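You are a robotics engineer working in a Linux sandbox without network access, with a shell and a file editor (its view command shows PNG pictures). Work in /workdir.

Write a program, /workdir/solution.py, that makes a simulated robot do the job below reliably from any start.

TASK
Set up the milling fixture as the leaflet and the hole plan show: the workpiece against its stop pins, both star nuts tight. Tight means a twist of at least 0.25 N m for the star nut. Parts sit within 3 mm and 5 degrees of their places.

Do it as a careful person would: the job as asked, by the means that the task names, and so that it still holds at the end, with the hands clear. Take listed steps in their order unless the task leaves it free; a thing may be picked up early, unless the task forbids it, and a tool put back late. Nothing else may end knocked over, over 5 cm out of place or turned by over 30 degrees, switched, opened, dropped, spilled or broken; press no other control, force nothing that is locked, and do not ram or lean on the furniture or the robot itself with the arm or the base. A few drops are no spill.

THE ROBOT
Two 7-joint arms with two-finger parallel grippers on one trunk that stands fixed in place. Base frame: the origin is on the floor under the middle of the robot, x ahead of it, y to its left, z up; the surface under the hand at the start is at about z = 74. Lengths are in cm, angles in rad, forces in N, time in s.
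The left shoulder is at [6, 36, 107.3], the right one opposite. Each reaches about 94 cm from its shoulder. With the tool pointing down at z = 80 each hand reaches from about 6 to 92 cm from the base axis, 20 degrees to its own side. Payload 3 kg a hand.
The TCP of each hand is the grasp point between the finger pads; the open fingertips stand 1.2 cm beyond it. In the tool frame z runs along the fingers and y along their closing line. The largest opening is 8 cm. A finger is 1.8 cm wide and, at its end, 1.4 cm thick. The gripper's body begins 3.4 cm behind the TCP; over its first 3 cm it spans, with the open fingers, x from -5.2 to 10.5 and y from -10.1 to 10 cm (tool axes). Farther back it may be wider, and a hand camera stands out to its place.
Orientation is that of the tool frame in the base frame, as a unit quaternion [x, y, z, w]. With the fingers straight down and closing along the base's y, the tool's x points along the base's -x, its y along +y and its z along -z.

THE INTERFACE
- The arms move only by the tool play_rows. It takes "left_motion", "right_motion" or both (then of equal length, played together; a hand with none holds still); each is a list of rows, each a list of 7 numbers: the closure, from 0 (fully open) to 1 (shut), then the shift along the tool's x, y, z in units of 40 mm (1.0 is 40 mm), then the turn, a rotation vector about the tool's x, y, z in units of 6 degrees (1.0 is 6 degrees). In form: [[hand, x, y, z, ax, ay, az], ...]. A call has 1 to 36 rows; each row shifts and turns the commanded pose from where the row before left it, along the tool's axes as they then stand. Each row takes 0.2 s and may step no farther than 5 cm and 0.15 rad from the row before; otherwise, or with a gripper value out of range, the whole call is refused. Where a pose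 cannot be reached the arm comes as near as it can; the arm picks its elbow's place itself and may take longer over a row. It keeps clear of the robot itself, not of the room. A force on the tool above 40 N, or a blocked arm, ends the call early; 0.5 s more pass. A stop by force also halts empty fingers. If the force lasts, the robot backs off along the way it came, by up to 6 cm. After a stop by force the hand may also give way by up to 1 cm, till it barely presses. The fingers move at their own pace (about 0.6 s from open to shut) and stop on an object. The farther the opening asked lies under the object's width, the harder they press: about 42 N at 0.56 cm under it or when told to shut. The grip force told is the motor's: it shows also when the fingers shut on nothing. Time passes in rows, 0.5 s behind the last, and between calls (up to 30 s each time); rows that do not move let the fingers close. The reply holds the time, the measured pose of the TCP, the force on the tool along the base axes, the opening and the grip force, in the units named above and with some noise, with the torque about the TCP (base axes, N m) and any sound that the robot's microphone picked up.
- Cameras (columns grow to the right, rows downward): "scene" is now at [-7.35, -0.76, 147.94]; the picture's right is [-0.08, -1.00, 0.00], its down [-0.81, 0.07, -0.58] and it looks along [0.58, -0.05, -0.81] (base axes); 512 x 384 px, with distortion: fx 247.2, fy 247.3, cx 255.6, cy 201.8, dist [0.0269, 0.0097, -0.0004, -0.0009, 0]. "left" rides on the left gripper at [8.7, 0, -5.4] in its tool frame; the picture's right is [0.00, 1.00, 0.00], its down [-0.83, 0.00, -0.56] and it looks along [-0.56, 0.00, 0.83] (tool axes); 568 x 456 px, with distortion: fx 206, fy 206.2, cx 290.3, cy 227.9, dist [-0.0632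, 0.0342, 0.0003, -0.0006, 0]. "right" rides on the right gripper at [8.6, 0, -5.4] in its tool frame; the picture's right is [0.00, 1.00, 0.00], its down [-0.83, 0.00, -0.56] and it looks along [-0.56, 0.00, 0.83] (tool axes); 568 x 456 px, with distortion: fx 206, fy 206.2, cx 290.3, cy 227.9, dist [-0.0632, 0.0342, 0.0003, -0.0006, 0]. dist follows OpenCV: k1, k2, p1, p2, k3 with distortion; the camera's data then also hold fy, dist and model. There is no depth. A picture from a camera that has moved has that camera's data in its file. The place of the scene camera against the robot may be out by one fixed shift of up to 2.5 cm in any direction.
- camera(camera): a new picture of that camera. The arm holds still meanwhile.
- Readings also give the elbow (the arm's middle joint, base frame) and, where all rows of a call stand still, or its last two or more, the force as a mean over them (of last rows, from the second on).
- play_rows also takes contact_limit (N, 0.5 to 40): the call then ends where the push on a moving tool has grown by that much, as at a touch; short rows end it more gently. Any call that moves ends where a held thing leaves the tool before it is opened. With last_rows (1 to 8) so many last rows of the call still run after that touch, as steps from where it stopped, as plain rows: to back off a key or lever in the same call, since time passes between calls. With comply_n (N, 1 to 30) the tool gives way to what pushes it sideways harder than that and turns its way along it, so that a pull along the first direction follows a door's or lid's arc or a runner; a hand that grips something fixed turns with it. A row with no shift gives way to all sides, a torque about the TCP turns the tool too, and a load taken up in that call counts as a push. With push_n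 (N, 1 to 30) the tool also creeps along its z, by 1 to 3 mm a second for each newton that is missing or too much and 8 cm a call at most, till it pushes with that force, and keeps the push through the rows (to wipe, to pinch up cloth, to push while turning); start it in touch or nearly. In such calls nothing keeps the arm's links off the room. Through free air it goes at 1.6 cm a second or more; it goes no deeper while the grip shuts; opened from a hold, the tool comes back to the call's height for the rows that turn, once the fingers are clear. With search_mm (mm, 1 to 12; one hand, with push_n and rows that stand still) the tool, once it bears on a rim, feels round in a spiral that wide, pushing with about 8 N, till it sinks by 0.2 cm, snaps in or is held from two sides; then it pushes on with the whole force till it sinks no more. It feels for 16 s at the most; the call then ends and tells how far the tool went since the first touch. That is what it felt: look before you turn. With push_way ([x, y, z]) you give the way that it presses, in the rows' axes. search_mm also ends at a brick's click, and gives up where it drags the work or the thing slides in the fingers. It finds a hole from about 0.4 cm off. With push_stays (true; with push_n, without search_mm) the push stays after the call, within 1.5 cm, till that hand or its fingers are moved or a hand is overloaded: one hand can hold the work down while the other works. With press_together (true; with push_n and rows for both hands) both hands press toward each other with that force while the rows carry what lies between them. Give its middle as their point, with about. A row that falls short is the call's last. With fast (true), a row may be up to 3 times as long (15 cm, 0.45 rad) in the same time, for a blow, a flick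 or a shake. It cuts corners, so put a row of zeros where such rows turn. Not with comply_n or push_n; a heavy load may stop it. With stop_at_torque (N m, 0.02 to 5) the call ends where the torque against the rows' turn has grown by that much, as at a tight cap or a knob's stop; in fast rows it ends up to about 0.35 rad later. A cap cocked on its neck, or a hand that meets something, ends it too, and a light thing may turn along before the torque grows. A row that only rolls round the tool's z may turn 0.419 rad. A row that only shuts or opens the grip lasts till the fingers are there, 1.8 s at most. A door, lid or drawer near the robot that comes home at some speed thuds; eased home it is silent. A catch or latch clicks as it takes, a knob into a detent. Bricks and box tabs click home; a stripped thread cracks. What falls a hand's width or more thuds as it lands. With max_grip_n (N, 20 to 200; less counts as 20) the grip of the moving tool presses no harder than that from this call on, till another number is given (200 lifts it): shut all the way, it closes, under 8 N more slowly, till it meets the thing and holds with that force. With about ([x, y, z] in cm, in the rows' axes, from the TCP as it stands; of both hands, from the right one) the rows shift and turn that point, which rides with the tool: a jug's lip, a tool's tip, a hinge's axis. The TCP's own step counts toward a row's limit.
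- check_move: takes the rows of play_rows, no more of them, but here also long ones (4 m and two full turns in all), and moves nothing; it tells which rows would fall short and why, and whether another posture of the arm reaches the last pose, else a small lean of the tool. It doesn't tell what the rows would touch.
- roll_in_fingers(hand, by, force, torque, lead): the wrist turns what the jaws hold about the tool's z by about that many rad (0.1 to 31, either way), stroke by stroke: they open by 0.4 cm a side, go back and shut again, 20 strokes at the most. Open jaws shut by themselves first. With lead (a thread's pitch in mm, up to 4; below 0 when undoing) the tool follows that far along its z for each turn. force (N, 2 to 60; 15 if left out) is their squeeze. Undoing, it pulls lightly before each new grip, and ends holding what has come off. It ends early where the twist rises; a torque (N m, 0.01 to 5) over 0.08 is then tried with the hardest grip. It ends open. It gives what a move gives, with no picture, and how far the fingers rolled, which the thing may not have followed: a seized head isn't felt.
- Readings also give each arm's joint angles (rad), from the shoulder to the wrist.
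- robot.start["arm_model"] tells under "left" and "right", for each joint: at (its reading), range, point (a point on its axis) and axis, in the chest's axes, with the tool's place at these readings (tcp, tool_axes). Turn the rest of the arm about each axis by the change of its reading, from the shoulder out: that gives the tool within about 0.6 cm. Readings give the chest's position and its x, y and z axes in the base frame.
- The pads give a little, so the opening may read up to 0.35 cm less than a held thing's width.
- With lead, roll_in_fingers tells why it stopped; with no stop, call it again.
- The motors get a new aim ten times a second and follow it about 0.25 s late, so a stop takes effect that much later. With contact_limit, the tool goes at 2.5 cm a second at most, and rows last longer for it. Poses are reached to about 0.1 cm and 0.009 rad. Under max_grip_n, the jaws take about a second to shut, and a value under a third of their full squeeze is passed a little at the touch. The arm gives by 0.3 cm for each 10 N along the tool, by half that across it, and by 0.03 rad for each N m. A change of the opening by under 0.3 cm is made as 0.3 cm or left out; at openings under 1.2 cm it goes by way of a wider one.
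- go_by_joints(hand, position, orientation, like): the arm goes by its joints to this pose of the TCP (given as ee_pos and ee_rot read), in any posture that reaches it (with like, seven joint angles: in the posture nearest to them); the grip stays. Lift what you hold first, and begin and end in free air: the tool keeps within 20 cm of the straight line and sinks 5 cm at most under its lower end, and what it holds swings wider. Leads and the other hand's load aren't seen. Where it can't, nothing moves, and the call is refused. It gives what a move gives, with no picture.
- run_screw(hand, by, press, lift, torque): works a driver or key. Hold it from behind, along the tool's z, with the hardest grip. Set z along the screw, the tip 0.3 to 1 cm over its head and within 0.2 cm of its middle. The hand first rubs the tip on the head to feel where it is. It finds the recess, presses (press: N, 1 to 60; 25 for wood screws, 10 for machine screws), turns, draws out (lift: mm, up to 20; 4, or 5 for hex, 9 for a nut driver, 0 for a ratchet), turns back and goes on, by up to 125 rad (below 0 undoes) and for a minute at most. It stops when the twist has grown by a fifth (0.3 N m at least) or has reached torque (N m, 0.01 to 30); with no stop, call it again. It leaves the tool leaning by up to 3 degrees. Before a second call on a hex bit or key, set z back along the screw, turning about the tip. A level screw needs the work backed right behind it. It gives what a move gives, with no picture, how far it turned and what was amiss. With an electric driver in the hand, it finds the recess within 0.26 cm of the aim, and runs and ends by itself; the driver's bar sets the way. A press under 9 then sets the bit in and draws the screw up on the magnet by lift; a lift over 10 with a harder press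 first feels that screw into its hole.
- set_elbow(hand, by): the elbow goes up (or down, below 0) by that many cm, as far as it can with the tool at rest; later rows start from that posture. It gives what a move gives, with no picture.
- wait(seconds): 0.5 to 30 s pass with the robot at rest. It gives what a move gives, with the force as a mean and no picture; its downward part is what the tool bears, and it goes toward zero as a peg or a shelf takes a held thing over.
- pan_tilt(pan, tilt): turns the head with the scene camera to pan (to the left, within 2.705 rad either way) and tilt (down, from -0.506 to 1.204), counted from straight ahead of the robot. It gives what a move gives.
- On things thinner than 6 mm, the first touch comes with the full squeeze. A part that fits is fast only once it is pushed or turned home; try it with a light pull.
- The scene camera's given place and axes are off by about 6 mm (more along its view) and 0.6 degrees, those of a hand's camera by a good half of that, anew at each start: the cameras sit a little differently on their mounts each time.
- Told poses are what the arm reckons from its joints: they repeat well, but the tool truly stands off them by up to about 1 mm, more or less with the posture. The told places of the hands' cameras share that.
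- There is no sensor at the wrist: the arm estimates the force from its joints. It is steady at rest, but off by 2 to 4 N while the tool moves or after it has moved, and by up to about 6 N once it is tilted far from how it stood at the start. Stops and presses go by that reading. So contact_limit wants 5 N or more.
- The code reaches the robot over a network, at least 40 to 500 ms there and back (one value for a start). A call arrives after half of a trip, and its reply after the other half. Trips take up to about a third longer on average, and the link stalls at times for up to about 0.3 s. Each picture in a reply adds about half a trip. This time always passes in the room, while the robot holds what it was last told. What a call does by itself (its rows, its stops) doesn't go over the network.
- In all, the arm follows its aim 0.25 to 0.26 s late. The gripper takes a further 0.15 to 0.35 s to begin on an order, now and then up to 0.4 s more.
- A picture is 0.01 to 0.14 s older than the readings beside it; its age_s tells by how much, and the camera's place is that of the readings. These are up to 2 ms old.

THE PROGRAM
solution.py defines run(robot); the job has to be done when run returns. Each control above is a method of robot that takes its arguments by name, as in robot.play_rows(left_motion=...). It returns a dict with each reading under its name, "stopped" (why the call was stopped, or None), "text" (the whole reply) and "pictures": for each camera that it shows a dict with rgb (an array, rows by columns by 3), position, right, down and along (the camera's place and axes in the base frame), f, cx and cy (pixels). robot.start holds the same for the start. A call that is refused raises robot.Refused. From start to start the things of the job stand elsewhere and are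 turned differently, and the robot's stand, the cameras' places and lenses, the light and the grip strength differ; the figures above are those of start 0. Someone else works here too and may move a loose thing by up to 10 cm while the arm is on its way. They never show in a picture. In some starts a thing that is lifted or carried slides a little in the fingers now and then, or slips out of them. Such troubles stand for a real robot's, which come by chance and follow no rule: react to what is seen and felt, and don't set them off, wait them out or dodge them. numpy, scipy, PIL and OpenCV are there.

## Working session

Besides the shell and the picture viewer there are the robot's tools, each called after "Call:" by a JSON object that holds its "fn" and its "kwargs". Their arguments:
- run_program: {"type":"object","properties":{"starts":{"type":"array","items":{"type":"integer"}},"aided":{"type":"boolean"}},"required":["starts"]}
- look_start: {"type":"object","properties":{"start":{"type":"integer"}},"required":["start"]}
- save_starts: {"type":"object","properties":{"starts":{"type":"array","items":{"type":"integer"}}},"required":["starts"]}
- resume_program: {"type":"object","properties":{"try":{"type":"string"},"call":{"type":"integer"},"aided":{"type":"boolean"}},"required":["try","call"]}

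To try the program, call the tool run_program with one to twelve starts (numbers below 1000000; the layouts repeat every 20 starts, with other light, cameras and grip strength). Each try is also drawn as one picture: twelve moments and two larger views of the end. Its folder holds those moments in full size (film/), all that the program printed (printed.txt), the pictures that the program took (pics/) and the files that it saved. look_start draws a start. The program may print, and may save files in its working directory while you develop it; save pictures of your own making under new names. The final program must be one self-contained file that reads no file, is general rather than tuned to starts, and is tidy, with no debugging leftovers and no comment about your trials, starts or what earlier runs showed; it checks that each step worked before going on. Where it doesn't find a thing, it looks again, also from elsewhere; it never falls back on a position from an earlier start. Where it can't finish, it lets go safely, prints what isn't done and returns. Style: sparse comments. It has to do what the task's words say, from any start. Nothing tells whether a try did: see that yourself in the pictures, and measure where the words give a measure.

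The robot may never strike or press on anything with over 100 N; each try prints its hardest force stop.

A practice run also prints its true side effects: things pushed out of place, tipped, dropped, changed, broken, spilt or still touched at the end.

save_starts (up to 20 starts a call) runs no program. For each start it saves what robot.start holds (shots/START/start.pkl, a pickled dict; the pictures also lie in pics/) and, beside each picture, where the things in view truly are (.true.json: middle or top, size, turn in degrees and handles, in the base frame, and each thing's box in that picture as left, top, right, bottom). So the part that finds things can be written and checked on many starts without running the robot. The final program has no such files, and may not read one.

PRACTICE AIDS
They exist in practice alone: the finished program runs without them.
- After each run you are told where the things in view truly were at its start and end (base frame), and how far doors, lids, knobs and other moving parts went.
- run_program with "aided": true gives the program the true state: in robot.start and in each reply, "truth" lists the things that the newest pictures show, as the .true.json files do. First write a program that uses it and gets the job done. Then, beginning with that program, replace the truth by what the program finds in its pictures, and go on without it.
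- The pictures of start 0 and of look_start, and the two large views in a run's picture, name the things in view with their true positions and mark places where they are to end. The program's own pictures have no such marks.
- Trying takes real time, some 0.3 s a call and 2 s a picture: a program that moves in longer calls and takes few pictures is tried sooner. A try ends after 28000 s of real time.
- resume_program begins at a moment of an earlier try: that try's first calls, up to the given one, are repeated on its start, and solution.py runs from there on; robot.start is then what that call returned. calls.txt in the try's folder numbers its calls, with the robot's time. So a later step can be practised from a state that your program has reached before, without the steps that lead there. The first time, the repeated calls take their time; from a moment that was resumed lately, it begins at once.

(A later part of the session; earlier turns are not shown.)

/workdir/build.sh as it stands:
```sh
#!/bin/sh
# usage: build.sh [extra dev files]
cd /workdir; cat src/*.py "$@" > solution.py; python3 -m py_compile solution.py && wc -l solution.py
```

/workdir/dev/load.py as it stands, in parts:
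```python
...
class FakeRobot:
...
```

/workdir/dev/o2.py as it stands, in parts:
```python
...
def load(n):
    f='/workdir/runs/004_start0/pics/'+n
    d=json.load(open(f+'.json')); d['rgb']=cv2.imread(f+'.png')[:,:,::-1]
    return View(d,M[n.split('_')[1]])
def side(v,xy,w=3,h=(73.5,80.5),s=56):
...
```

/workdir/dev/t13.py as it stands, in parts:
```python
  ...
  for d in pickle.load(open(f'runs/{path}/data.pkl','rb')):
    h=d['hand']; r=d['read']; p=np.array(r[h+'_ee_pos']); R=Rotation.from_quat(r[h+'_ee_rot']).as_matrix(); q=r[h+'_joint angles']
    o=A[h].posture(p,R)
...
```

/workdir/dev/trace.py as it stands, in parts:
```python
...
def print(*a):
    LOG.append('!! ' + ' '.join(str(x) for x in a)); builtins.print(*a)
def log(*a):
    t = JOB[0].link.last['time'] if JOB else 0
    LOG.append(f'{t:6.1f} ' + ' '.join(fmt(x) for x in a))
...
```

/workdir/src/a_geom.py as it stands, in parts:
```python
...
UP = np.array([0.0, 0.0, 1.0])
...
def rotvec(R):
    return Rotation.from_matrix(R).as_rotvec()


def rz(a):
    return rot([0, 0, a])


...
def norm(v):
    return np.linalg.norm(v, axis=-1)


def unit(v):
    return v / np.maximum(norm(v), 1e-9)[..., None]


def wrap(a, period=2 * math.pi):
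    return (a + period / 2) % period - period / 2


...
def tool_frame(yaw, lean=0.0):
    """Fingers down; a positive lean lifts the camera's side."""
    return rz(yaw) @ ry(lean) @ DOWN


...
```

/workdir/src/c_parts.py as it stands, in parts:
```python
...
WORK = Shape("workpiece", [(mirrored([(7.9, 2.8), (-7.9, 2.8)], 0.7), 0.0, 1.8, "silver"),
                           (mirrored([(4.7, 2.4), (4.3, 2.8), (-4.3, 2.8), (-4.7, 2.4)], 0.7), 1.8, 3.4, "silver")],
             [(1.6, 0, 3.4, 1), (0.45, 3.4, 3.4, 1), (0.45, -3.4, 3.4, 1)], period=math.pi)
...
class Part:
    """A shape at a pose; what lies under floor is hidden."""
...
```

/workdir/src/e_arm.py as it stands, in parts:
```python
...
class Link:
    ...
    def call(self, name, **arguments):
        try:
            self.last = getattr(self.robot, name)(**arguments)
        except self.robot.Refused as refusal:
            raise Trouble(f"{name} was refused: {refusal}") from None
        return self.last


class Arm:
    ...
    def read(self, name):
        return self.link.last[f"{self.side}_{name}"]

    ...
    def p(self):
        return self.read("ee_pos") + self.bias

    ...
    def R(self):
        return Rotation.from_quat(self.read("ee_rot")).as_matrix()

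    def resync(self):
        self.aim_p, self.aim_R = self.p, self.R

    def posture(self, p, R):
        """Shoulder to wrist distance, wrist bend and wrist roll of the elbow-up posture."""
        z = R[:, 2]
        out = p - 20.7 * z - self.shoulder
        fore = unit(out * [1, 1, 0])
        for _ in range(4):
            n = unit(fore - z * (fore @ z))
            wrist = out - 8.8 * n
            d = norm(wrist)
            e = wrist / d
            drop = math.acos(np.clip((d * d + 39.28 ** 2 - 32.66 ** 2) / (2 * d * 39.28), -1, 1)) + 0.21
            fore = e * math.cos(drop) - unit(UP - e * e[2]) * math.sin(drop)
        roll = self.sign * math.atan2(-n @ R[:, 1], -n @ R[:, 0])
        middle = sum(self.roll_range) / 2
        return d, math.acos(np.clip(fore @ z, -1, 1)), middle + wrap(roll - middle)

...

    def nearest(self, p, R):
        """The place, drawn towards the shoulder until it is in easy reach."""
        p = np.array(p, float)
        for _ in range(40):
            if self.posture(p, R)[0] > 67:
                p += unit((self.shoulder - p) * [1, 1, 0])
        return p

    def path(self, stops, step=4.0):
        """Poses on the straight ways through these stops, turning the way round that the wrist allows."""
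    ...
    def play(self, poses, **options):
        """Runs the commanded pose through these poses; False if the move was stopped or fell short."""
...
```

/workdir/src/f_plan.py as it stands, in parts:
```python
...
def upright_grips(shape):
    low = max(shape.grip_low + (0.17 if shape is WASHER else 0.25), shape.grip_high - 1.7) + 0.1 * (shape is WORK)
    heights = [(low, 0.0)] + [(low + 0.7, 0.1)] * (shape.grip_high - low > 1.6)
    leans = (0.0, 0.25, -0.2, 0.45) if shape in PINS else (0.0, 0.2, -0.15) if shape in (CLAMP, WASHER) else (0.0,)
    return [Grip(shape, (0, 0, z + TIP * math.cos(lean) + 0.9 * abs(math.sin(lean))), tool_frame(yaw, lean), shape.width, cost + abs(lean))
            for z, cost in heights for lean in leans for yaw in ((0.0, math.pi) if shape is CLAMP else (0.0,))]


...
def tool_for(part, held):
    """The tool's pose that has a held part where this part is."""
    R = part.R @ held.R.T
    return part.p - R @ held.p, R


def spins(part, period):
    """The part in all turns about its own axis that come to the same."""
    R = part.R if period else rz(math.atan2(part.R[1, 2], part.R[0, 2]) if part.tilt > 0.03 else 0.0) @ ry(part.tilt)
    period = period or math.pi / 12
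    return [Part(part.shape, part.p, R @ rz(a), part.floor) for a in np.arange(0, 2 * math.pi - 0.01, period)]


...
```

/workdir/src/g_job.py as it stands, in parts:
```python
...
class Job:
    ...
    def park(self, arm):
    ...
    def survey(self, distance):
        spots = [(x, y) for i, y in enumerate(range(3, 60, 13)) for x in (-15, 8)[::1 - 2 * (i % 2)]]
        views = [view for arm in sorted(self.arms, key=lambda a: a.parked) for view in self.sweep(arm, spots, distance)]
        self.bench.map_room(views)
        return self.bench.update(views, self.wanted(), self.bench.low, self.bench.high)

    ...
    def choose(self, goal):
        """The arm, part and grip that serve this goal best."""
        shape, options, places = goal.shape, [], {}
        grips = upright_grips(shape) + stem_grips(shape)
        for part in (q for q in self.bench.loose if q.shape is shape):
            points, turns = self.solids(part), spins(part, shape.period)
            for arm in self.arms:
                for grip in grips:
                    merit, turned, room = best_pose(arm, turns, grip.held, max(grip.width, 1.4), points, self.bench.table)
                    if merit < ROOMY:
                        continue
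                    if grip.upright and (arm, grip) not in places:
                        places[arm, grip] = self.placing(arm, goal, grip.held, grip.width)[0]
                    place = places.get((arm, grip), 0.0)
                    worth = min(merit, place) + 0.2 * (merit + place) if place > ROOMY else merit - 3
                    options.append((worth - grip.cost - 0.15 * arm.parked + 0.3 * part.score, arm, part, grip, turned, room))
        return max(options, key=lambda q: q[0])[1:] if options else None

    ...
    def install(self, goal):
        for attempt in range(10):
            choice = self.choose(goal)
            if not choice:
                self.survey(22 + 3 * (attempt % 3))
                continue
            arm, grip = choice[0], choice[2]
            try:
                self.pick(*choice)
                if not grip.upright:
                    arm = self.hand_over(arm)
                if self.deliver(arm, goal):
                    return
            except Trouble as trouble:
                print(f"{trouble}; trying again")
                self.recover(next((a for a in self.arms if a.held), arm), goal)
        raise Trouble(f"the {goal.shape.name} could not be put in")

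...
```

```bash
cd /workdir && sed -i "s/^    h=d\['hand'\]; r=d\['read'\]; p=/    if 'read' not in d: continue\n    h=d['hand']; r=d['read']; p=/" dev/t13.py && python3 dev/t13.py
```

```text
[-3.64774, 2.07694]
[[-0.03 -1.15  0.27 -2.76 -0.02  0.47 -0.02  0.46]
 [ 0.05 -1.4   0.05 -0.17 -0.01 -0.2  -0.01 -0.2 ]
 [ 0.19 -0.78  0.19  0.09  0.    0.09  0.    0.1 ]
 [ 0.27  0.43  0.28 -0.    0.   -0.    0.   -0.01]
 [ 0.37 -1.7   0.33 -0.32 -0.04 -0.32 -0.04 -0.32]
 [ 0.44  0.28  0.44 -0.01  0.   -0.01  0.   -0.01]
 [ 0.47 -0.65  0.42 -0.32 -0.05 -0.32 -0.05 -0.32]
 [ 0.49 -0.5   0.48 -0.17 -0.01 -0.17 -0.01 -0.17]
 [ 0.5  -0.18  0.48  0.23 -0.02  0.23 -0.02  0.23]
 [ 0.52 -0.17  0.49  0.22 -0.02  0.22 -0.02  0.22]
 [ 0.56 -0.72  0.52 -0.25 -0.03 -0.25 -0.03 -0.25]
 [ 0.62 -0.09  0.61  0.12 -0.01  0.12 -0.01  0.12]
 [ 0.65 -0.81  0.63 -0.17 -0.02 -0.17 -0.02 -0.17]
 [ 0.66 -0.11  0.66 -0.03  0.   -0.03  0.   -0.03]
 [ 0.69 -0.9   0.68  0.13 -0.01  0.13 -0.01  0.13]
 [ 0.76  0.95  0.73 -0.22 -0.03 -0.22 -0.03 -0.22]
 [ 0.8   0.08  0.8  -0.07  0.   -0.07  0.   -0.07]
 [ 0.82 -0.69  0.46  0.7  -0.36  0.7  -0.36  0.7 ]
 [ 0.87 -0.31  0.51  0.72 -0.37  0.72 -0.37  0.72]
 [ 0.95  1.06  0.96 -0.03  0.01 -0.03  0.01 -0.03]
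 [ 1.   -0.06  0.68  0.62 -0.33  0.62 -0.33  0.62]
 [ 1.05 -0.42  1.04 -0.06 -0.01 -0.06 -0.01 -0.06]
 [ 1.07 -0.92  0.99 -0.15 -0.08 -0.15 -0.08 -0.15]
 [ 1.09 -0.18  1.09 -0.    0.   -0.    0.   -0.  ]
 [ 1.2  -0.74  0.92  0.59 -0.28  0.59 -0.28  0.59]
 [ 1.33  0.35  1.34 -0.03  0.   -0.03  0.   -0.03]
 [ 1.73  2.07  0.48  0.92 -1.25  0.92 -1.25  0.92]]
[0.72 0.78 0.63 0.29 0.1  0.25 0.1  0.25] [1.97 3.4  1.94 2.81 1.25 0.99 1.25 0.99]
```

```bash
cd /workdir && python3 - <<'EOF'
s=open('src/e_arm.py').read()
a=s.index('        fore = unit(out * [1, 1, 0])'); b=s.index('    def nearest(')
s=s[:a]+'''        n = ahead = unit(np.cross(np.cross(z, out * [1, 1, 0]), z))
        for _ in range(4):
            wrist = out - 8.8 * n
            d = norm(wrist)
            e = wrist / d
            drop = math.acos(np.clip((d * d + 39.28 ** 2 - 32.66 ** 2) / (2 * d * 39.28), -1, 1)) + 0.21
            fore = e * math.cos(drop) - unit(UP - e * e[2]) * math.sin(drop)
            n = unit(fore - z * (fore @ z) + ahead * max(0.3 - fore @ ahead, 0))
        roll = self.sign * math.atan2(-n @ R[:, 1], -n @ R[:, 0])
        middle = sum(self.roll_range) / 2
        return d, math.atan2(fore @ n, fore @ z), middle + wrap(roll - middle)

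    def slack(self, p, R):
        """How comfortably a pose is reached; below zero it is not."""
        d, bend, roll = self.posture(p, R)
        across = (self.sign * p[1] + 30) / 10
        return min((70.3 - d) / 10, (d - 24) / 10, across, bend + 0.35, roll - self.roll_range[0] - 0.2, self.roll_range[1] - roll - 0.2)

'''+s[b:]
open('src/e_arm.py','w').write(s)
s=open('src/g_job.py').read()
s=s.replace("0.3 * part.score","3 * min(part.score, 0.45)")
s=s.replace("""            if not choice:
                self.survey(22 + 3 * (attempt % 3))
                continue
""","""            if not choice:
                if attempt > 2:
                    break
                self.survey(22 + 3 * (attempt % 3))
                continue
""")
open('src/g_job.py','w').write(s)
EOF
./build.sh dev/trace.py
```

```text
1434 solution.py
```

Call:
{"fn": "run_program", "kwargs": {"starts": [2,0,8,5]}}

```text
start 2: the program ran to its end; ended at 520 s after 351 calls; force stops 0; side effects: fx heel2 on the floor; picture: runs/011_start2/film.png
truly, at the start (base frame, cm): rest pad middle [61.8, 20.7, 75.3], turned -34.0 degrees; rest pad middle [36.3, 30.8, 75.3], turned 14.0 degrees; rest pad middle [36.2, -3.6, 75.3], turned 134.0 degrees; stop pin middle [43.3, 33.4, 75.9], turned -165.0 degrees; stop pin middle [37.2, 22.3, 75.9], turned -68.0 degrees; stop pin middle [70.0, 31.5, 75.9], turned -106.0 degrees; heel post middle [43.9, 23.1, 76.3], turned -83.0 degrees; heel post middle [44.3, 44.4, 76.3], turned -15.0 degrees; datum ball middle [68.8, 13.6, 76.5], turned -68.0 degrees; tool setter middle [41.2, 5.2, 76.7], turned 180.0 degrees; aluminium workpiece middle [42.6, -30.6, 75.7], turned 72.0 degrees; strap clamp middle [54.6, -29.7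, 74.6], turned 73.0 degrees; thick washer middle [62.0, -19.9, 74.4], turned -99.0 degrees; strap clamp middle [66.3, -43.4, 74.6], turned -50.0 degrees; thick washer middle [39.0, -18.3, 74.4], turned -110.0 degrees; star nut middle [68.2, -29.9, 75.1], turned -124.0 degrees
truly, at the end (base frame, cm): rest pad middle [52.5, 0.0, 76.0], turned 134.0 degrees; stop pin middle [58.6, -5.9, 76.7], turned -44.0 degrees; stop pin middle [52.5, 9.1, 76.7], turned -135.0 degrees; heel post middle [55.5, 12.1, 77.0], turned -173.0 degrees; datum ball middle [68.8, 13.6, 76.5], turned -68.0 degrees; tool setter middle [41.2, 5.2, 76.7], turned 180.0 degrees; aluminium workpiece middle [54.7, 0.1, 79.1], turned 90.0 degrees; strap clamp middle [54.6, -29.7, 74.6], turned 73.0 degrees; thick washer middle [62.0, -19.9, 74.4], turned -99.0 degrees; strap clamp middle [66.3, -43.4, 74.6], turned -50.0 degrees; thick washer middle [39.0, -18.3, 74.4], turned -110.0 degrees; star nut middle [68.2, -29.9, 75.1], turned -124.0 degrees; star nut middle [55.7, -42.0, 75.1], turned 171.0 degrees; pin stand middle [53.5, 32.0, 75.0], turned -90.0 degrees
the heel post slipped out; trying again
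Stopped: the heel post could not be put in. Not done: heel post C9, strap clamp C2, strap clamp C8, washer C2, washer C8, star nut C2, star nut C8, tool setter A8, datum ball E1

start 0: the program ran to its end; ended at 445 s after 280 calls; force stops 0; side effects: none; picture: runs/011_start0/film.png
truly, at the start (base frame, cm): rest pad middle [53.0, 47.6, 75.3], turned 109.0 degrees; rest pad middle [40.3, 33.2, 75.3], turned 42.0 degrees; rest pad middle [32.6, 8.0, 75.3], turned 59.0 degrees; stop pin middle [40.3, 37.5, 75.9], turned 131.0 degrees; stop pin middle [38.5, 21.7, 75.9], turned -106.0 degrees; stop pin middle [58.7, 35.9, 75.9], turned 123.0 degrees; heel post middle [38.1, 44.0, 76.3], turned -127.0 degrees; heel post middle [60.2, 20.9, 76.3], turned -61.0 degrees; datum ball middle [59.2, 50.4, 76.5], turned 28.0 degrees; tool setter middle [33.0, -1.9, 76.7], turned 83.0 degrees; aluminium workpiece middle [36.4, -39.8, 75.7], turned 33.0 degrees; strap clamp middle [35.0, -17.5, 74.6], turned -109.0 degrees; thick washer middle [41.2, -25.0, 74.4], turned 141.0 degrees; strap clamp middle [50.1, -56.9, 74.6], turned 147.0 degrees; thick washer middle [58.1, -24.4, 74.4], turned -171.0 degrees; star nut middle [53.2, -19.2, 75.1], turned -93.0 degrees
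truly, at the end (base frame, cm): rest pad middle [47.5, 0.0, 76.0], turned 139.0 degrees; rest pad middle [50.5, -6.0, 76.0], turned 146.0 degrees; rest pad middle [50.5, 6.0, 76.0], turned -32.0 degrees; stop pin middle [53.5, -6.0, 76.6], turned 176.0 degrees; stop pin middle [53.5, 6.0, 76.6], turned -117.0 degrees; stop pin middle [47.5, 9.0, 76.6], turned 93.0 degrees; heel post middle [38.1, 44.0, 76.3], turned -127.0 degrees; heel post middle [60.2, 20.9, 76.3], turned -61.0 degrees; datum ball middle [59.2, 50.4, 76.5], turned 28.0 degrees; tool setter middle [33.0, -1.9, 76.7], turned 83.0 degrees; aluminium workpiece middle [36.4, -39.8, 75.7], turned 33.0 degrees; strap clamp middle [35.0, -17.5, 74.6], turned -109.0 degrees; thick washer middle [41.2, -25.0, 74.4], turned 141.0 degrees; strap clamp middle [50.1, -56.9, 74.6], turned 147.0 degrees; thick washer middle [58.1, -24.4, 74.4], turned -171.0 degrees; star nut middle [53.2, -19.2, 75.1], turned -93.0 degrees
Stopped: the workpiece could not be put in. Not done: workpiece C5, heel post C1, heel post C9, strap clamp C2, strap clamp C8, washer C2, washer C8, star nut C2, star nut C8, tool setter A8, datum ball E1

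start 8: the program ran to its end; ended at 474 s after 289 calls; force stops 0; side effects: none; picture: runs/011_start8/film.png
truly, at the start (base frame, cm): rest pad middle [52.7, 39.9, 75.3], turned -24.0 degrees; rest pad middle [62.7, 15.8, 75.3], turned -64.0 degrees; rest pad middle [30.2, 15.3, 75.3], turned -11.0 degrees; stop pin middle [27.8, 37.3, 75.9], turned 170.0 degrees; stop pin middle [28.2, 22.3, 75.9], turned 174.0 degrees; stop pin middle [52.7, 32.7, 75.0], turned 90.0 degrees; heel post middle [28.0, 27.6, 76.3], turned 59.0 degrees; heel post middle [55.9, 24.4, 76.3], turned -177.0 degrees; datum ball middle [56.6, 30.4, 76.5], turned -88.0 degrees; tool setter middle [57.3, 35.9, 76.7], turned 139.0 degrees; aluminium workpiece middle [30.7, -32.5, 75.7], turned -119.0 degrees; strap clamp middle [43.8, -20.4, 74.6], turned -139.0 degrees; thick washer middle [31.7, -20.6, 74.4], turned 14.0 degrees; strap clamp middle [45.9, -55.0, 74.6], turned -106.0 degrees; thick washer middle [27.3, -4.9, 74.4], turned 138.0 degrees; star nut middle [57.8, -36.8, 75.1], turned 96.0 degrees
truly, at the end (base frame, cm): rest pad middle [42.5, 0.0, 76.0], turned -69.0 degrees; rest pad middle [45.5, -6.0, 76.0], turned 161.0 degrees; rest pad middle [45.5, 6.0, 76.0], turned -41.0 degrees; stop pin middle [42.5, 9.0, 76.6], turned 68.0 degrees; stop pin middle [48.5, 6.0, 76.6], turned 45.0 degrees; heel post middle [55.9, 24.4, 76.3], turned -177.0 degrees; datum ball middle [56.6, 30.4, 76.5], turned -88.0 degrees; tool setter middle [57.3, 35.9, 76.7], turned 139.0 degrees; aluminium workpiece middle [30.7, -32.5, 75.7], turned -119.0 degrees; strap clamp middle [43.8, -20.4, 74.6], turned -139.0 degrees; thick washer middle [31.7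, -20.6, 74.4], turned 14.0 degrees; strap clamp middle [45.9, -55.0, 74.6], turned -106.0 degrees; thick washer middle [27.3, -4.9, 74.4], turned 138.0 degrees; star nut middle [57.8, -36.8, 75.1], turned 96.0 degrees; star nut middle [44.3, -32.1, 75.1], turned 8.0 degrees; pin stand middle [43.5, 32.0, 75.0], turned -90.0 degrees
the right arm did not get through; trying again
Stopped: the stop pin could not be put in. Not done: stop pin D7, workpiece C5, heel post C1, heel post C9, strap clamp C2, strap clamp C8, washer C2, washer C8, star nut C2, star nut C8, tool setter A8, datum ball E1

start 5: the program ran to its end; ended at 426 s after 283 calls; force stops 0; side effects: none; picture: runs/011_start5/film.png
truly, at the start (base frame, cm): rest pad middle [36.7, 18.2, 75.3], turned -174.0 degrees; rest pad middle [34.2, 9.0, 75.3], turned 107.0 degrees; rest pad middle [59.0, 33.8, 75.3], turned 70.0 degrees; stop pin middle [46.1, 35.6, 76.4], turned -90.0 degrees; stop pin middle [32.7, 17.8, 75.9], turned -101.0 degrees; stop pin middle [67.6, 28.6, 75.9], turned -146.0 degrees; heel post middle [32.8, 1.4, 76.3], turned 177.0 degrees; heel post middle [61.0, 42.3, 76.3], turned 82.0 degrees; datum ball middle [66.4, 18.3, 76.5], turned 169.0 degrees; tool setter middle [40.5, 31.3, 76.7], turned -2.0 degrees; aluminium workpiece middle [36.1, -40.9, 75.7], turned 102.0 degrees; strap clamp middle [35.2, -24.4, 74.6], turned 58.0 degrees; thick washer middle [60.5, -33.8, 74.4], turned 60.0 degrees; strap clamp middle [46.0, -25.2, 74.6], turned 88.0 degrees; thick washer middle [36.0, -7.4, 74.4], turned -14.0 degrees; star nut middle [54.1, -24.6, 75.1], turned 165.0 degrees
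truly, at the end (base frame, cm): rest pad middle [50.5, -6.0, 76.0], turned -114.0 degrees; rest pad middle [50.5, 6.0, 76.0], turned -12.0 degrees; rest pad middle [47.5, 0.0, 76.0], turned 70.0 degrees; stop pin middle [47.5, 9.0, 76.6], turned -150.0 degrees; stop pin middle [53.5, -6.0, 76.6], turned -66.0 degrees; stop pin middle [53.5, 6.0, 76.6], turned -175.0 degrees; heel post middle [32.8, 1.4, 76.3], turned 177.0 degrees; heel post middle [61.0, 42.3, 76.3], turned 82.0 degrees; datum ball middle [66.4, 18.3, 76.5], turned 169.0 degrees; tool setter middle [40.5, 31.3, 76.7], turned -2.0 degrees; aluminium workpiece middle [36.1, -40.9, 75.7], turned 102.0 degrees; strap clamp middle [35.2, -24.4, 74.6], turned 58.0 degrees; thick washer middle [60.5, -33.8, 74.4], turned 60.0 degrees; strap clamp middle [46.0, -25.2, 74.6], turned 88.0 degrees; thick washer middle [36.0, -7.4, 74.4], turned -14.0 degrees; star nut middle [54.1, -24.6, 75.1], turned 165.0 degrees
Stopped: the workpiece could not be put in. Not done: workpiece C5, heel post C1, heel post C9, strap clamp C2, strap clamp C8, washer C2, washer C8, star nut C2, star nut C8, tool setter A8, datum ball E1
```

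```bash
cd /workdir; cat > lg <<'EOF'
#!/bin/sh
# lg run pattern n : log from the first match on
grep -v '^          ' /workdir/runs/$1/log.txt | awk -v p="$2" 'index($0,p){f=1} f' | head -${3:-30} | cut -c1-${4:-210}
EOF
chmod +x lg; ./lg 011_start2 'install <workpiece' 62; grep -A14 'install <workpiece' runs/011_start0/log.txt | cut -c1-150;  grep -A14 'install <workpiece' runs/011_start5/log.txt | cut -c1-150
```

```text
 230.6 > install <workpiece [54.55 -0.01 77.39] t0 h-90 s0.00>
 230.6 > pick right <workpiece [42.51 -30.64 73.97] t0 h72 s0.67r> grip([0.00 0.00 1.55] c0.00 True) <workpiece [42.51 -30.64 73.97] t0 h72 s0.00> 2.13
 238.8   track (#54) <workpiece [42.46 -30.59 73.96] t0 h72 s0.75r>
 244.6   track (#54 #55) <workpiece [42.46 -30.58 73.98] t0 h72 s0.70r>
 246.4   shut_on R(y71 l0) 5.60 <workpiece [0.06 0.00 1.48] t180 h180 s0.00> <workpiece [0.03 0.06 1.49] t180 h-180 s0.61>
 246.4 > lower right <workpiece [54.20 -0.37 77.39] t0 h90 s0.00> 0.00 True
 250.3   slide #57 [0.01 0.06 0.00] 0.25 0.67
 250.3   drift #57 [-0.03 0.05 0.00]
 254.8   slide #58 [-0.01 0.04 0.02] 0.23 0.58
 254.8   drift #58 [-0.03 0.05 0.00]
 258.6      play_rows right {contact_limit:7.00} (54.12 -0.34 78.85) (0.40 1.20 -4.80) w 5.60 stopped in row 4 (right hand): the force on the tool changed
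 258.6   lower <workpiece [54.14 -0.37 77.39] t0 h90 s0.00> R(y90 l0) q (0.51 0.61 0.12 2.01 -0.15 0.53 -0.83)
 264.9      play_rows right {contact_limit:7.00} (54.71 0.14 78.98) (0.00 0.80 -5.00) w 5.60 stopped in row 8 (right hand): the force on the tool changed
 270.5      play_rows right {contact_limit:11.00} (55.45 0.21 78.70) (-3.90 0.40 2.50) w 7.05 stopped in row 11 (right hand): the force on the tool change
 273.2   drift #59 [-0.01 0.05 -0.01]
 273.2   deliver True <workpiece [54.64 0.13 77.38] t0 h90 s0.74>
 273.2 > install <heel post [55.39 11.94 74.69] t0 h-90 s0.00>
 273.2 > pick left <heel post [43.73 23.04 74.02] t0 h8 s0.67r> grip([0.00 0.00 4.70] c0.10 True) <heel post [43.73 23.04 74.02] t0 h0 s0.00> 3.00
 281.5   track (#60) <heel post [43.85 23.00 74.02] t0 h10 s0.69r>
 286.3   track (#60 #61) <heel post [43.86 23.03 74.02] t0 h10 s0.60r>
 287.6   shut_on R(y-0 l0) 2.13 <heel post [0.01 0.00 4.74] t180 h180 s0.00> <heel post [0.01 0.01 4.73] t180 h180 s0.53>
 287.6 > lower left <heel post [55.39 11.94 74.69] t0 h-90 s0.00> 1.50 True
 291.4   slide #63 [0.05 -0.00 -0.11] -0.85 0.57
 291.4   drift #63 [0.02 -0.01 0.02]
 295.5   slide #64 [-0.07 -0.00 -0.04] -0.23 0.61
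 295.5   drift #64 [0.03 -0.02 0.05]
 299.3      play_rows left {contact_limit:7.00} (55.47 11.95 79.49) (1.90 -0.10 -1.10) w 2.13 stopped in row 11 (left hand): the force on the tool changed
 299.3   lower <heel post [55.47 11.97 74.72] t0 h-90 s0.00> R(y-90 l0) q (-0.11 0.57 0.52 2.17 -0.58 0.53 -0.72)
 303.2   drift #65 [0.02 -0.02 0.02]
 303.2   deliver True <heel post [55.44 11.89 74.71] t0 h-90 s0.75>
 303.2 > install <heel post [55.40 -12.06 74.69] t0 h-90 s0.00>
 303.2 > pick left <heel post [44.18 44.38 74.01] t0 h3 s0.68r> grip([0.00 0.00 4.70] c0.10 True) <heel post [44.18 44.38 74.01] t0 h-90 s0.00> 3.00
 306.3   track (#66) <heel post [44.21 44.31 74.01] t0 h3 s0.58r>
 311.1   track (#66 #67) <heel post [44.27 44.28 74.03] t0 h4 s0.59r>
 312.4   shut_on R(y-90 l0) 2.13 <heel post [-0.07 -0.00 4.72] t180 h-180 s0.00> <heel post [-0.09 0.03 4.67] t179 h-180 s0.61>
 312.4 > lower left <heel post [55.40 -12.06 74.69] t0 h-90 s0.00> 1.50 True
 314.7      play_rows left {} (47.78 26.11 88.12) (1.50 -0.50 -0.90) w 0.00 stopped in row 8 (left hand): the held thing left the tool;  heard:thud
!! the heel post slipped out; trying again
 315.9      play_rows left {} (47.78 26.12 88.11) (1.70 -0.20 -0.70) w 3.00  heard:thud
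 315.9 > hunt left [47.76 26.08 88.10]
 329.3   update (#69 #70 #71 #72) False 
 329.3 > survey 25
 376.8   update (#73 #74 #75 #76 #77 #78 #79 #80 #81 #82 #83 #84 #85 #86 #87 #88 #89 #90 #91 #92) False 
 376.8 > survey 25
 438.3   update (#93 #94 #95 #96 #97 #98 #99 #100 #101 #102 #103 #104 #105 #106 #107 #108 #109 #110 #111 #112) False 
 438.3 > survey 28
 500.9   update (#113 #114 #115 #116 #117 #118 #119 #120 #121 #122 #123 #124 #125 #126 #127 #128 #129 #130 #131 #132) False 
!! Stopped: the heel post could not be put in. Not done: heel post C9, strap clamp C2, strap clamp C8, washer C2, washer C8, star nut C2, star nut C8, tool setter A8, datum ball E1
 520.2 END cpu 75.59
 246.9 > install <workpiece [49.70 0.00 77.40] t0 h-90 s0.00>
 246.9 > survey 22
 297.8   update (#54 #55 #56 #57 #58 #59 #60 #61 #62 #63 #64 #65 #66 #67 #68 #69 #70 #71 #72 #73) True 
          <workpiece [36.45 -39.83 73.98] t0 h33 s0.74r> 
          <strap clamp [35.13 -17.23 74.00] t0 h-110 s0.76r> 
          <strap clamp [50.38 -57.12 73.97] t0 h146 s0.67r> 
          <washer [41.26 -25.03 74.04] t0 h-0 s0.83r> 
          <washer [58.18 -24.42 74.02] t0 h-1 s0.80r> 
          <star nut [53.26 -19.19 73.99] t0 h27 s0.69r> 
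          <tool setter [33.00 -1.92 74.02] t0 h-1 s0.67r> 
          <star nut [55.49 -30.81 74.01] t0 h41 s0.61r> 
          <heel post [60.34 20.85 74.04] t0 h10 s0.65r> 
          <heel post [38.28 43.97 74.02] t0 h3 s0.63r> 
          <datum ball [59.37 50.35 74.00] t0 h-0 s0.63r>
 297.8 > survey 25
 235.7 > install <workpiece [49.58 0.12 77.41] t0 h-90 s0.00>
 235.7 > survey 22
 282.1   update (#54 #55 #56 #57 #58 #59 #60 #61 #62 #63 #64 #65 #66 #67 #68 #69 #70 #71 #72 #73) True 
          <workpiece [36.05 -40.82 73.98] t0 h102 s0.75r> 
          <strap clamp [34.94 -24.60 73.99] t0 h58 s0.70r> 
          <strap clamp [45.97 -25.41 73.99] t0 h88 s0.66r> 
          <washer [35.89 -7.32 74.03] t0 h0 s0.82r> 
          <washer [60.40 -33.73 74.04] t0 h-0 s0.81r> 
          <tool setter [40.44 31.39 74.06] t0 h3 s0.70r> 
          <star nut [46.33 -42.71 73.99] t0 h35 s0.61r> 
          <datum ball [66.34 18.43 74.03] t0 h-3 s0.65r> 
          <heel post [60.97 42.40 74.04] t0 h-4 s0.63r> 
          <heel post [32.71 1.48 74.04] t0 h-1 s0.60r> 
          <star nut [54.02 -24.45 73.98] t0 h45 s0.52r>
 282.1 > survey 25
```

View /workdir/runs/011_start2/film.png

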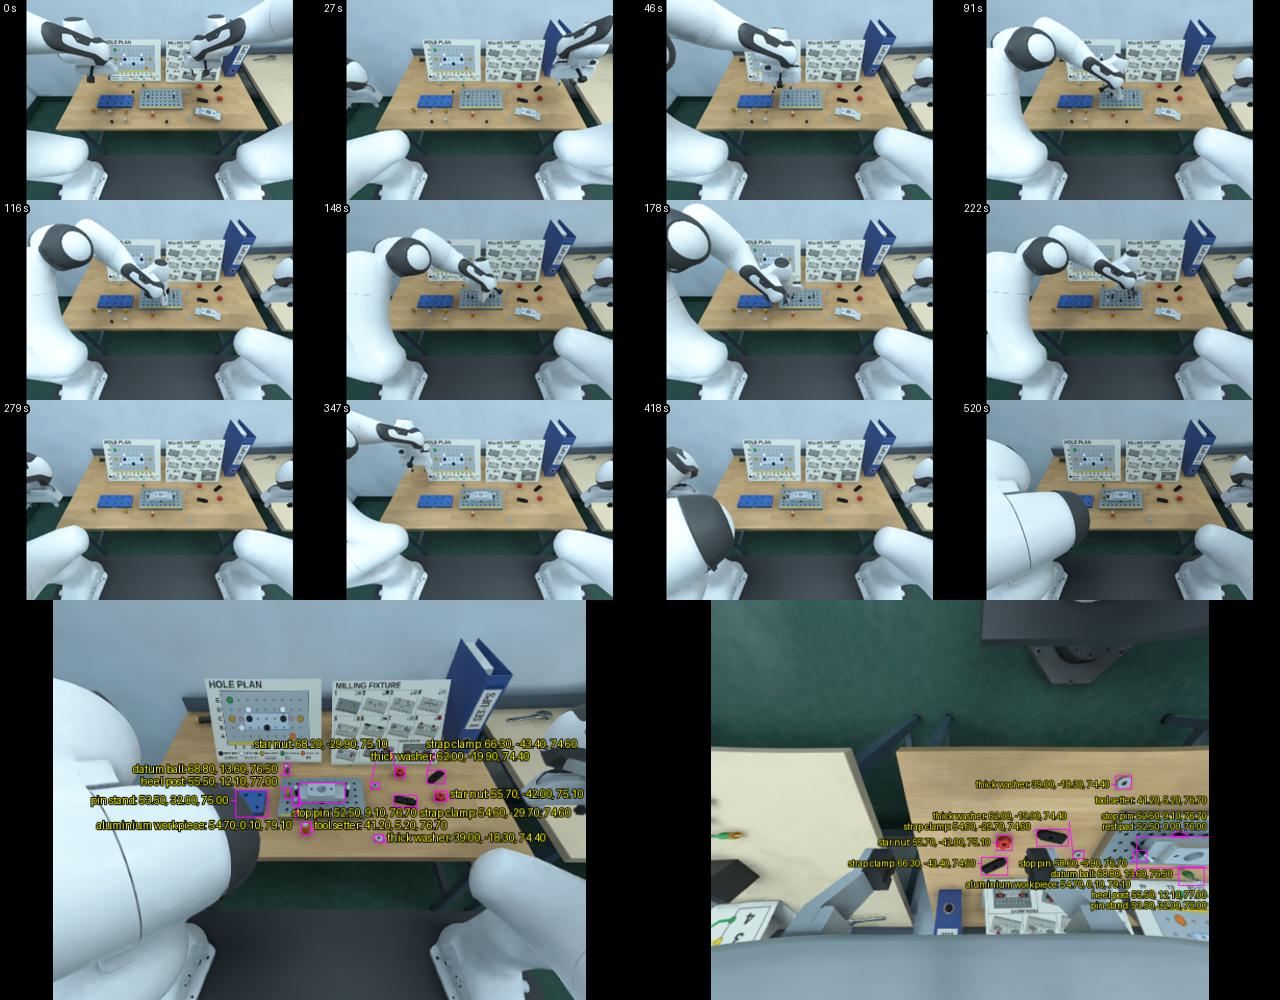

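```bash
cd /workdir && ./lg 011_start8 'hand_over' 3 >/dev/null; grep -v '^          ' runs/011_start8/log.txt | grep -B7 -A12 'hand_over' | cut -c1-330; cat > dev/t12.py <<'EOF'
exec(open('/workdir/dev/load.py').read())
J=Job(FakeRobot(0))
for p,h in (([36.45,-39.83,73.98],33),([36.05,-40.82,73.98],102)):
  part=Part(WORK,p,rz(math.radians(h)))
  for arm in J.arms[:1]:
    for g in upright_grips(WORK):
        for t in spins(part,WORK.period):
            p,R=tool_for(t,g.held); print('   ',p,arm.slack(p,R),arm.posture(p,R),arm.posture(p+8*UP,R))
EOF
python3 dev/t12.py
```

```text
 205.3   drift #45 [-0.03 -0.02 -0.06]
 205.3   deliver True <stop pin [42.44 9.09 74.71] t0 h1 s0.60>
 205.3 > install <stop pin [48.49 6.08 74.77] t0 h-90 s0.00>
 205.3 > pick left <stop pin [50.84 32.86 75.09] t90 h87 s0.56r> grip([0.30 0.00 0.40] c0.00 False) <stop pin [50.84 32.86 75.09] t90 h-3 s0.00> 0.85
 212.9   track (#46) <stop pin [50.85 32.82 75.09] t90 h89 s0.57r>
 218.2   track (#46 #47) <stop pin [50.85 32.88 75.09] t90 h88 s0.54r>
 219.6   shut_on R(y-1 l0) 0.88 <stop pin [0.24 -0.00 0.43] t90 h-1 s0.00> <stop pin [0.05 0.01 0.59] t93 h180 s0.37>
 219.6 > hand_over left
 227.4   slide #49 [-0.12 -0.01 -0.07] 0.68 0.50
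 237.9   shut_on R(y90 l43) 2.03 <stop pin [-0.05 0.00 3.40] t180 h180 s0.00> <stop pin [-0.11 0.04 3.35] t177 h180 s0.42>
 250.2 > lower right <stop pin [48.49 6.08 74.77] t0 h180 s0.00> 1.50 True
 253.3   slide #53 [0.09 -0.06 -0.13] -0.60 0.55
 253.3   drift #53 [0.01 0.00 0.04]
 257.5   slide #54 [0.05 -0.05 -0.09] 0.08 0.53
 257.5   drift #54 [0.00 0.01 0.04]
 262.6      play_rows right {contact_limit:7.00} (48.51 6.13 79.44) (-1.60 -0.60 0.70) w 2.03 stopped in row 6 (right hand): the force on the tool changed
 273.9      play_rows right {push_n:8.00 search_mm:3.50 push_way:(0.00 -0.01 1.00)} (48.28 6.14 78.12) (-1.10 -1.60 0.10) w 2.03 stopped in row 2 (right hand): it sank and bears again, or i the right tool went since the first touch:[-0.18, -0.01, -0.07]
 273.9   lower <stop pin [48.25 6.07 74.69] t0 h180 s0.00> R(y180 l0) q (0.36 0.67 0.41 2.00 -0.48 0.56 -2.03)
 277.5   drift #55 [0.00 0.02 0.03]
 277.5   deliver True <stop pin [48.45 6.13 74.80] t0 h179 s0.51>
    [ 36.45 -39.83  75.53] 0.053870663123665355 (np.float64(24.538706631236654), -0.08436166915085723, -0.7010408909203845) (np.float64(22.11398026439153), 0.23983698943861723, -0.7010408909203845)
    [ 36.45 -39.83  75.53] -0.3948935445101774 (np.float64(24.538706631236654), -0.08436166915085723, -3.8426335445101776) (np.float64(22.11398026439153), 0.23983698943861723, -3.8426335445101776)
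    [ 36.05 -40.82  75.53] 0.031063200262259016 (np.float64(24.31063200262259), -0.08981585382763685, -1.9392284198440624) (np.float64(21.860622780857316), 0.23815449122230067, -1.9392284198440621)
    [ 36.05 -40.82  75.53] 0.031063200262259016 (np.float64(24.31063200262259), -0.08981585382763685, 1.2023642337457305) (np.float64(21.860622780857316), 0.23815449122230067, 1.2023642337457314)
```

```bash
cd /workdir && grep -v '^          ' runs/011_start8/log.txt | tail -n 14 | cut -c1-260; grep -h '> pick' runs/011_start8/log.txt | cut -c1-200; grep -A18 '52.*update' runs/011_start8/log.txt | head -20; head -c 600 runs/011_start8/calls.txt
```

```text
 262.6      play_rows right {contact_limit:7.00} (48.51 6.13 79.44) (-1.60 -0.60 0.70) w 2.03 stopped in row 6 (right hand): the force on the tool changed
 273.9      play_rows right {push_n:8.00 search_mm:3.50 push_way:(0.00 -0.01 1.00)} (48.28 6.14 78.12) (-1.10 -1.60 0.10) w 2.03 stopped in row 2 (right hand): it sank and bears again, or i the right tool went since the first touch:[-0.18, -0.01, -0.07]
 273.9   lower <stop pin [48.25 6.07 74.69] t0 h180 s0.00> R(y180 l0) q (0.36 0.67 0.41 2.00 -0.48 0.56 -2.03)
 277.5   drift #55 [0.00 0.02 0.03]
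 277.5   deliver True <stop pin [48.45 6.13 74.80] t0 h179 s0.51>
 277.5 > install <stop pin [48.50 -5.92 74.77] t0 h-90 s0.00>
 277.5 > survey 22
 325.6   update (#56 #57 #58 #59 #60 #61 #62 #63 #64 #65 #66 #67 #68 #69 #70 #71 #72 #73 #74 #75) True 
 325.6 > survey 25
 389.2   update (#76 #77 #78 #79 #80 #81 #82 #83 #84 #85 #86 #87 #88 #89 #90 #91 #92 #93 #94 #95) True 
 389.2 > survey 28
 454.1   update (#96 #97 #98 #99 #100 #101 #102 #103 #104 #105 #106 #107 #108 #109 #110 #111 #112 #113 #114 #115) True 
!! Stopped: the stop pin could not be put in. Not done: stop pin D7, workpiece C5, heel post C1, heel post C9, strap clamp C2, strap clamp C8, washer C2, washer C8, star nut C2, star nut C8, tool setter A8, datum ball E1
 473.9 END cpu 74.96
  52.5 > pick left <rest pad [30.21 15.38 74.08] t0 h2 s0.69r> grip([-0.78 0.00 3.04] c0.25 True) <rest pad [30.21 15.38 74.08] t0 h-30 s0.00> 3.00
  93.7 > pick left <rest pad [52.68 39.94 74.06] t0 h2 s0.68r> grip([0.00 0.00 2.95] c0.00 True) <rest pad [52.68 39.94 74.06] t0 h0 s0.00> 2.17
 121.4 > pick left <rest pad [62.69 15.87 74.08] t0 h2 s0.64r> grip([-1.40 0.00 2.90] c0.45 True) <rest pad [62.69 15.87 74.08] t0 h-150 s0.00> 1.19
 151.2 > pick right <stop pin [28.23 22.40 74.08] t0 h0 s0.53r> grip([0.00 0.00 4.10] c0.10 True) <stop pin [28.23 22.40 74.08] t0 h75 s0.00> 2.95
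 174.3 > pick right <stop pin [28.18 22.31 74.06] t0 h2 s0.52r> grip([0.00 0.00 4.10] c0.10 True) <stop pin [28.18 22.31 74.06] t0 h105 s0.00> 3.00
 205.3 > pick left <stop pin [50.84 32.86 75.09] t90 h87 s0.56r> grip([0.30 0.00 0.40] c0.00 False) <stop pin [50.84 32.86 75.09] t90 h-3 s0.00> 0.85
  52.5   update (#0 #1 #2 #3 #4 #5 #6 #7 #8 #9 #10 #11 #12 #13 #14 #15 #16 #17) True 
          <workpiece [30.75 -32.48 74.02] t0 h61 s0.67r> 
          <strap clamp [44.02 -20.14 74.04] t0 h-139 s0.70r> 
          <strap clamp [46.04 -54.73 74.03] t0 h-106 s0.68r> 
          <washer [27.34 -4.80 74.06] t0 h-4 s0.82r> 
          <star nut [44.40 -32.09 74.03] t0 h8 s0.72r> 
          <washer [31.74 -20.52 74.06] t0 h0 s0.77r> 
          <star nut [57.81 -36.82 74.05] t0 h36 s0.60r> 
          <rest pad [30.21 15.38 74.08] t0 h2 s0.69r> 
          <rest pad [52.68 39.94 74.06] t0 h2 s0.68r> 
          <heel post [55.90 24.52 74.09] t0 h-3 s0.64r> 
          <tool setter [57.35 35.98 74.07] t0 h-8 s0.60r> 
          <heel post [27.96 27.67 74.07] t0 h-2 s0.63r> 
          <rest pad [62.69 15.87 74.08] t0 h2 s0.64r> 
          <stop pin [27.74 37.44 74.06] t0 h0 s0.58r> 
          <stop pin [50.84 32.86 75.09] t90 h87 s0.56r> 
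          <stop pin [28.23 22.40 74.08] t0 h0 s0.53r> 
          <datum ball [56.60 30.52 74.10] t0 h1 s0.46r>
  52.5   get_bearings [45.50 0.07 76.27] ([-0.16 0.47 0.03 -0.00 -0.00 0.00] [0.01 -0.09 -0.03] [4.96 0.09 -0.27]) ([0.17 0.41 0.06 -0.00 0.00 0.00] [-0.01 0.09 0.03] [5.00 0.07 -0.23])
1 1.9 s play_rows
2 3.7 s play_rows
3 3.8 s camera
4 6.6 s play_rows
5 6.7 s camera
6 9.0 s play_rows
7 9.1 s camera
8 11.8 s play_rows
9 11.9 s camera
10 16.7 s play_rows
11 16.8 s camera
12 18.9 s play_rows
13 19.0 s camera
14 20.9 s play_rows
15 21.0 s camera
16 23.0 s play_rows
17 23.1 s camera
18 25.0 s play_rows
19 25.1 s camera
20 27.5 s play_rows
21 30.9 s play_rows
22 31.0 s camera
23 34.0 s play_rows
24 34.1 s camera
25 36.4 s play_rows
26 36.5 s camera
27 39.2 s play_rows
28 39.3 s camera
29 44.4 s play_rows
30 44.5 s camera
31 46.5 s play_rows
32 46.6 s camera
33 48.5 s play_rows
3
```

```bash
cd /workdir && cat > dev/t14.py <<'EOF'
import json,glob,numpy as np
for n in range(20):
    T={}
    for f in glob.glob(f'shots/{n}/**/*.true.json',recursive=True):
        j=json.load(open(f)); j=j if isinstance(j,list) else j.get('things',j)
        for t in j: T[tuple(t['centre'])]=t
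    near=[(t['name'],t['centre'][:2],round(min(np.hypot(t['centre'][0]-6,abs(t['centre'][1])-36),99),1)) for t in T.values() if np.hypot(t['centre'][0]-6,abs(t['centre'][1])-36)<30.5]
    far=max(np.hypot(t['centre'][0]-6,abs(t['centre'][1])-36) for t in T.values())
    xs=[t['centre'][0] for t in T.values()]
    print(n,min(xs),max(xs),round(far),near)
EOF
python3 dev/t14.py; grep -h ' lower <' runs/011_start8/log.txt | cut -c1-200
```

```text
0 32.6 60.2 56 []
1 25.8 52.2 51 [('rest pad', [30.8, 24.7], np.float64(27.3)), ('aluminium workpiece', [35.3, -38.1], np.float64(29.4)), ('strap clamp', [27.1, -22.6], np.float64(25.0)), ('thick washer', [29.4, -47.4], np.float64(26.0))]
2 36.2 70.0 67 []
3 37.0 67.7 64 []
4 25.8 56.0 51 [('rest pad', [28.7, 20.4], np.float64(27.5)), ('rest pad', [33.9, 45.6], np.float64(29.5)), ('stop pin', [26.6, 30.5], np.float64(21.3)), ('aluminium workpiece', [33.1, -37.4], np.float64(27.1)), ('strap clamp', [32.6, -21.8], np.float64(30.2)), ('thick washer', [25.8, -23.9], np.float64(23.2))]
5 32.7 67.6 63 [('aluminium workpiece', [36.1, -40.9], np.float64(30.5))]
6 47.8 75.4 70 []
7 39.4 70.1 67 []
8 27.3 62.7 60 [('stop pin', [27.8, 37.3], np.float64(21.8)), ('stop pin', [28.2, 22.3], np.float64(26.1)), ('heel post', [28.0, 27.6], np.float64(23.5)), ('aluminium workpiece', [30.7, -32.5], np.float64(24.9)), ('thick washer', [31.7, -20.6], np.float64(30.0))]
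9 37.5 67.7 65 []
10 27.2 54.9 53 [('strap clamp', [29.2, -23.3], np.float64(26.4))]
11 30.7 60.9 62 [('thick washer', [33.8, -28.3], np.float64(28.8))]
12 39.1 67.1 62 []
13 32.1 60.9 55 [('rest pad', [32.5, 50.5], np.float64(30.2)), ('stop pin', [36.1, 39.4], np.float64(30.3))]
14 53.0 80.4 77 []
15 35.9 67.8 62 [('stop pin', [35.9, 32.1], np.float64(30.2))]
16 36.4 71.5 70 []
17 37.1 66.8 61 []
18 42.6 74.0 69 []
19 25.8 58.6 56 [('datum ball', [32.0, 25.5], np.float64(28.0)), ('tool setter', [25.8, -21.4], np.float64(24.6)), ('thick washer', [32.3, -24.9], np.float64(28.5))]
  89.9   lower <rest pad [45.49 6.02 74.78] t0 h-60 s0.00> R(y-60 l14) q (0.12 0.57 0.53 2.19 -0.56 0.77 0.03)
 117.8   lower <rest pad [42.52 0.05 74.74] t0 h-45 s0.00> R(y-45 l0) q (0.24 0.54 0.46 2.29 -0.59 0.42 0.40)
 147.4   lower <rest pad [45.48 -5.94 74.77] t0 h75 s0.00> R(y75 l26) q (0.22 0.66 0.56 2.20 0.45 0.20 1.53)
 201.4   lower <stop pin [42.48 8.99 74.75] t0 h0 s0.00> R(y0 l0) q (-1.43 -0.81 2.32 2.02 0.92 0.73 0.30)
 273.9   lower <stop pin [48.25 6.07 74.69] t0 h180 s0.00> R(y180 l0) q (0.36 0.67 0.41 2.00 -0.48 0.56 -2.03)
```

```bash
cd /workdir && grep -v '^          ' runs/011_start8/log.txt | grep -B4 -A3 'did not get' | cut -c1-420; cat > dev/p1.py <<'EOF'

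def run(robot):
    np.set_printoptions(precision=2,suppress=True,linewidth=200)
    J=Job(robot); R_,L=J.arms
    for a in J.arms: J.park(a)
    out=[]
    def go(a,p,yaw,lean=0):
        R=tool_frame(yaw,lean); p=np.array(p,float)
        ok=a.play(a.path([(p,R)]))
        why=[f'{k[:60]}:{str(v)[:150]}' for k,v in J.link.last.items() if 'reach' in k]
        out.append(f"{a.side[0]} {p} y{yaw} ok={ok} err={norm(a.p-p):.1f} {norm(rotvec(a.R.T@R)):.2f} d={a.posture(p,R)[0]:.0f} q={np.array(a.read('joint angles'))} el={np.round(a.read('elbow'))} {why}")
    home=np.array(L.read('joint angles'))
    for p,yaw in (((27.8,37.3),0),((27.8,37.3),1.5),((30.7,32.5),-1.06),((30.7,32.5),2.08),((26.6,30.5),-1.0),((25.8,22),0.5)):
        go(L,(48,10,86),0); go(L,(*p,86),yaw); go(L,(*p,76),yaw); go(L,(*p,84),yaw); go(L,(45,0,84),-1.57); go(L,(45,0,80),-1.57)
        out.append('')
        J.link.call('set_elbow',hand='left',by=30.0); out.append(f"elbow up {np.array(L.read('joint angles'))} {L.read('elbow')}"); L.resync()
    J.park(L); out.append(f"park {np.array(L.read('joint angles'))} {L.read('elbow')}")
    for p in ((45,0,86),(35,20,86),(28,22,86),(28,30,86),(28,38,86),(40,38,86),(45,0,86)): go(R_,p,0.8)
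    open('log.txt','w').write('\n'.join(out))
EOF
./build.sh dev/p1.py
```

```text
 151.2   deliver True <rest pad [45.46 -5.87 74.78] t0 h75 s0.74>
 151.2 > install <stop pin [42.49 9.07 74.77] t0 h-90 s0.00>
 151.2 > pick right <stop pin [28.23 22.40 74.08] t0 h0 s0.53r> grip([0.00 0.00 4.10] c0.10 True) <stop pin [28.23 22.40 74.08] t0 h75 s0.00> 2.95
 161.9      play_rows right {} (28.19 16.27 87.34) (-1.20 -0.90 -0.30) w 8.01  right hand out of reach, approached as far as the arm can:row 19 (row 19: the arm would meet the other arm; short by 2.5 cm and 0.035 rad)
!! the right arm did not get through; trying again
 162.7 > hunt right [28.20 16.18 87.31]
 174.3   update (#36 #37 #38 #39) True 
 174.3 > pick right <stop pin [28.18 22.31 74.06] t0 h2 s0.52r> grip([0.00 0.00 4.10] c0.10 True) <stop pin [28.18 22.31 74.06] t0 h105 s0.00> 3.00
1384 solution.py
```

Call:
{"fn": "run_program", "kwargs": {"starts": [14]}}

```text
start 14: the program ran to its end; ended at 125 s after 52 calls; force stops 0; side effects: none; picture: runs/012_start14/film.png
truly, at the start (base frame, cm): rest pad middle [77.6, 12.8, 75.3], turned 175.0 degrees; rest pad middle [79.7, 35.8, 75.3], turned -95.0 degrees; rest pad middle [56.7, -9.7, 75.3], turned -97.0 degrees; stop pin middle [65.7, 21.8, 76.4], turned -90.0 degrees; stop pin middle [65.7, 12.2, 76.4], turned -90.0 degrees; stop pin middle [76.0, 19.1, 75.9], turned 108.0 degrees; heel post middle [53.0, 28.3, 76.3], turned -60.0 degrees; heel post middle [53.5, 11.4, 76.3], turned 82.0 degrees; datum ball middle [76.4, 6.4, 76.5], turned -21.0 degrees; tool setter middle [57.4, 22.0, 76.7], turned 161.0 degrees; aluminium workpiece middle [62.4, -50.1, 75.7], turned -97.0 degrees; strap clamp middle [61.4, -37.7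, 74.6], turned -4.0 degrees; thick washer middle [55.2, -55.2, 74.4], turned 129.0 degrees; strap clamp middle [80.4, -57.3, 74.6], turned 80.0 degrees; thick washer middle [80.0, -46.8, 74.4], turned 22.0 degrees; star nut middle [72.9, -48.1, 75.1], turned -11.0 degrees
truly, at the end (base frame, cm): rest pad middle [77.6, 12.8, 75.3], turned 175.0 degrees; rest pad middle [79.7, 35.8, 75.3], turned -95.0 degrees; rest pad middle [56.7, -9.7, 75.3], turned -97.0 degrees; stop pin middle [65.7, 21.8, 76.4], turned -90.0 degrees; stop pin middle [65.7, 12.2, 76.4], turned -90.0 degrees; stop pin middle [76.0, 19.1, 75.9], turned 108.0 degrees; heel post middle [53.0, 28.3, 76.3], turned -60.0 degrees; heel post middle [53.5, 11.4, 76.3], turned 82.0 degrees; datum ball middle [76.4, 6.4, 76.5], turned -21.0 degrees; tool setter middle [57.4, 22.0, 76.7], turned 161.0 degrees; aluminium workpiece middle [62.4, -50.1, 75.7], turned -97.0 degrees; strap clamp middle [61.4, -37.7, 74.6], turned -4.0 degrees; strap clamp middle [80.4, -57.3, 74.6], turned 80.0 degrees; thick washer middle [80.0, -46.8, 74.4], turned 22.0 degrees; star nut middle [72.9, -48.1, 75.1], turned -11.0 degrees; star nut middle [77.6, -66.6, 75.1], turned 46.0 degrees
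```

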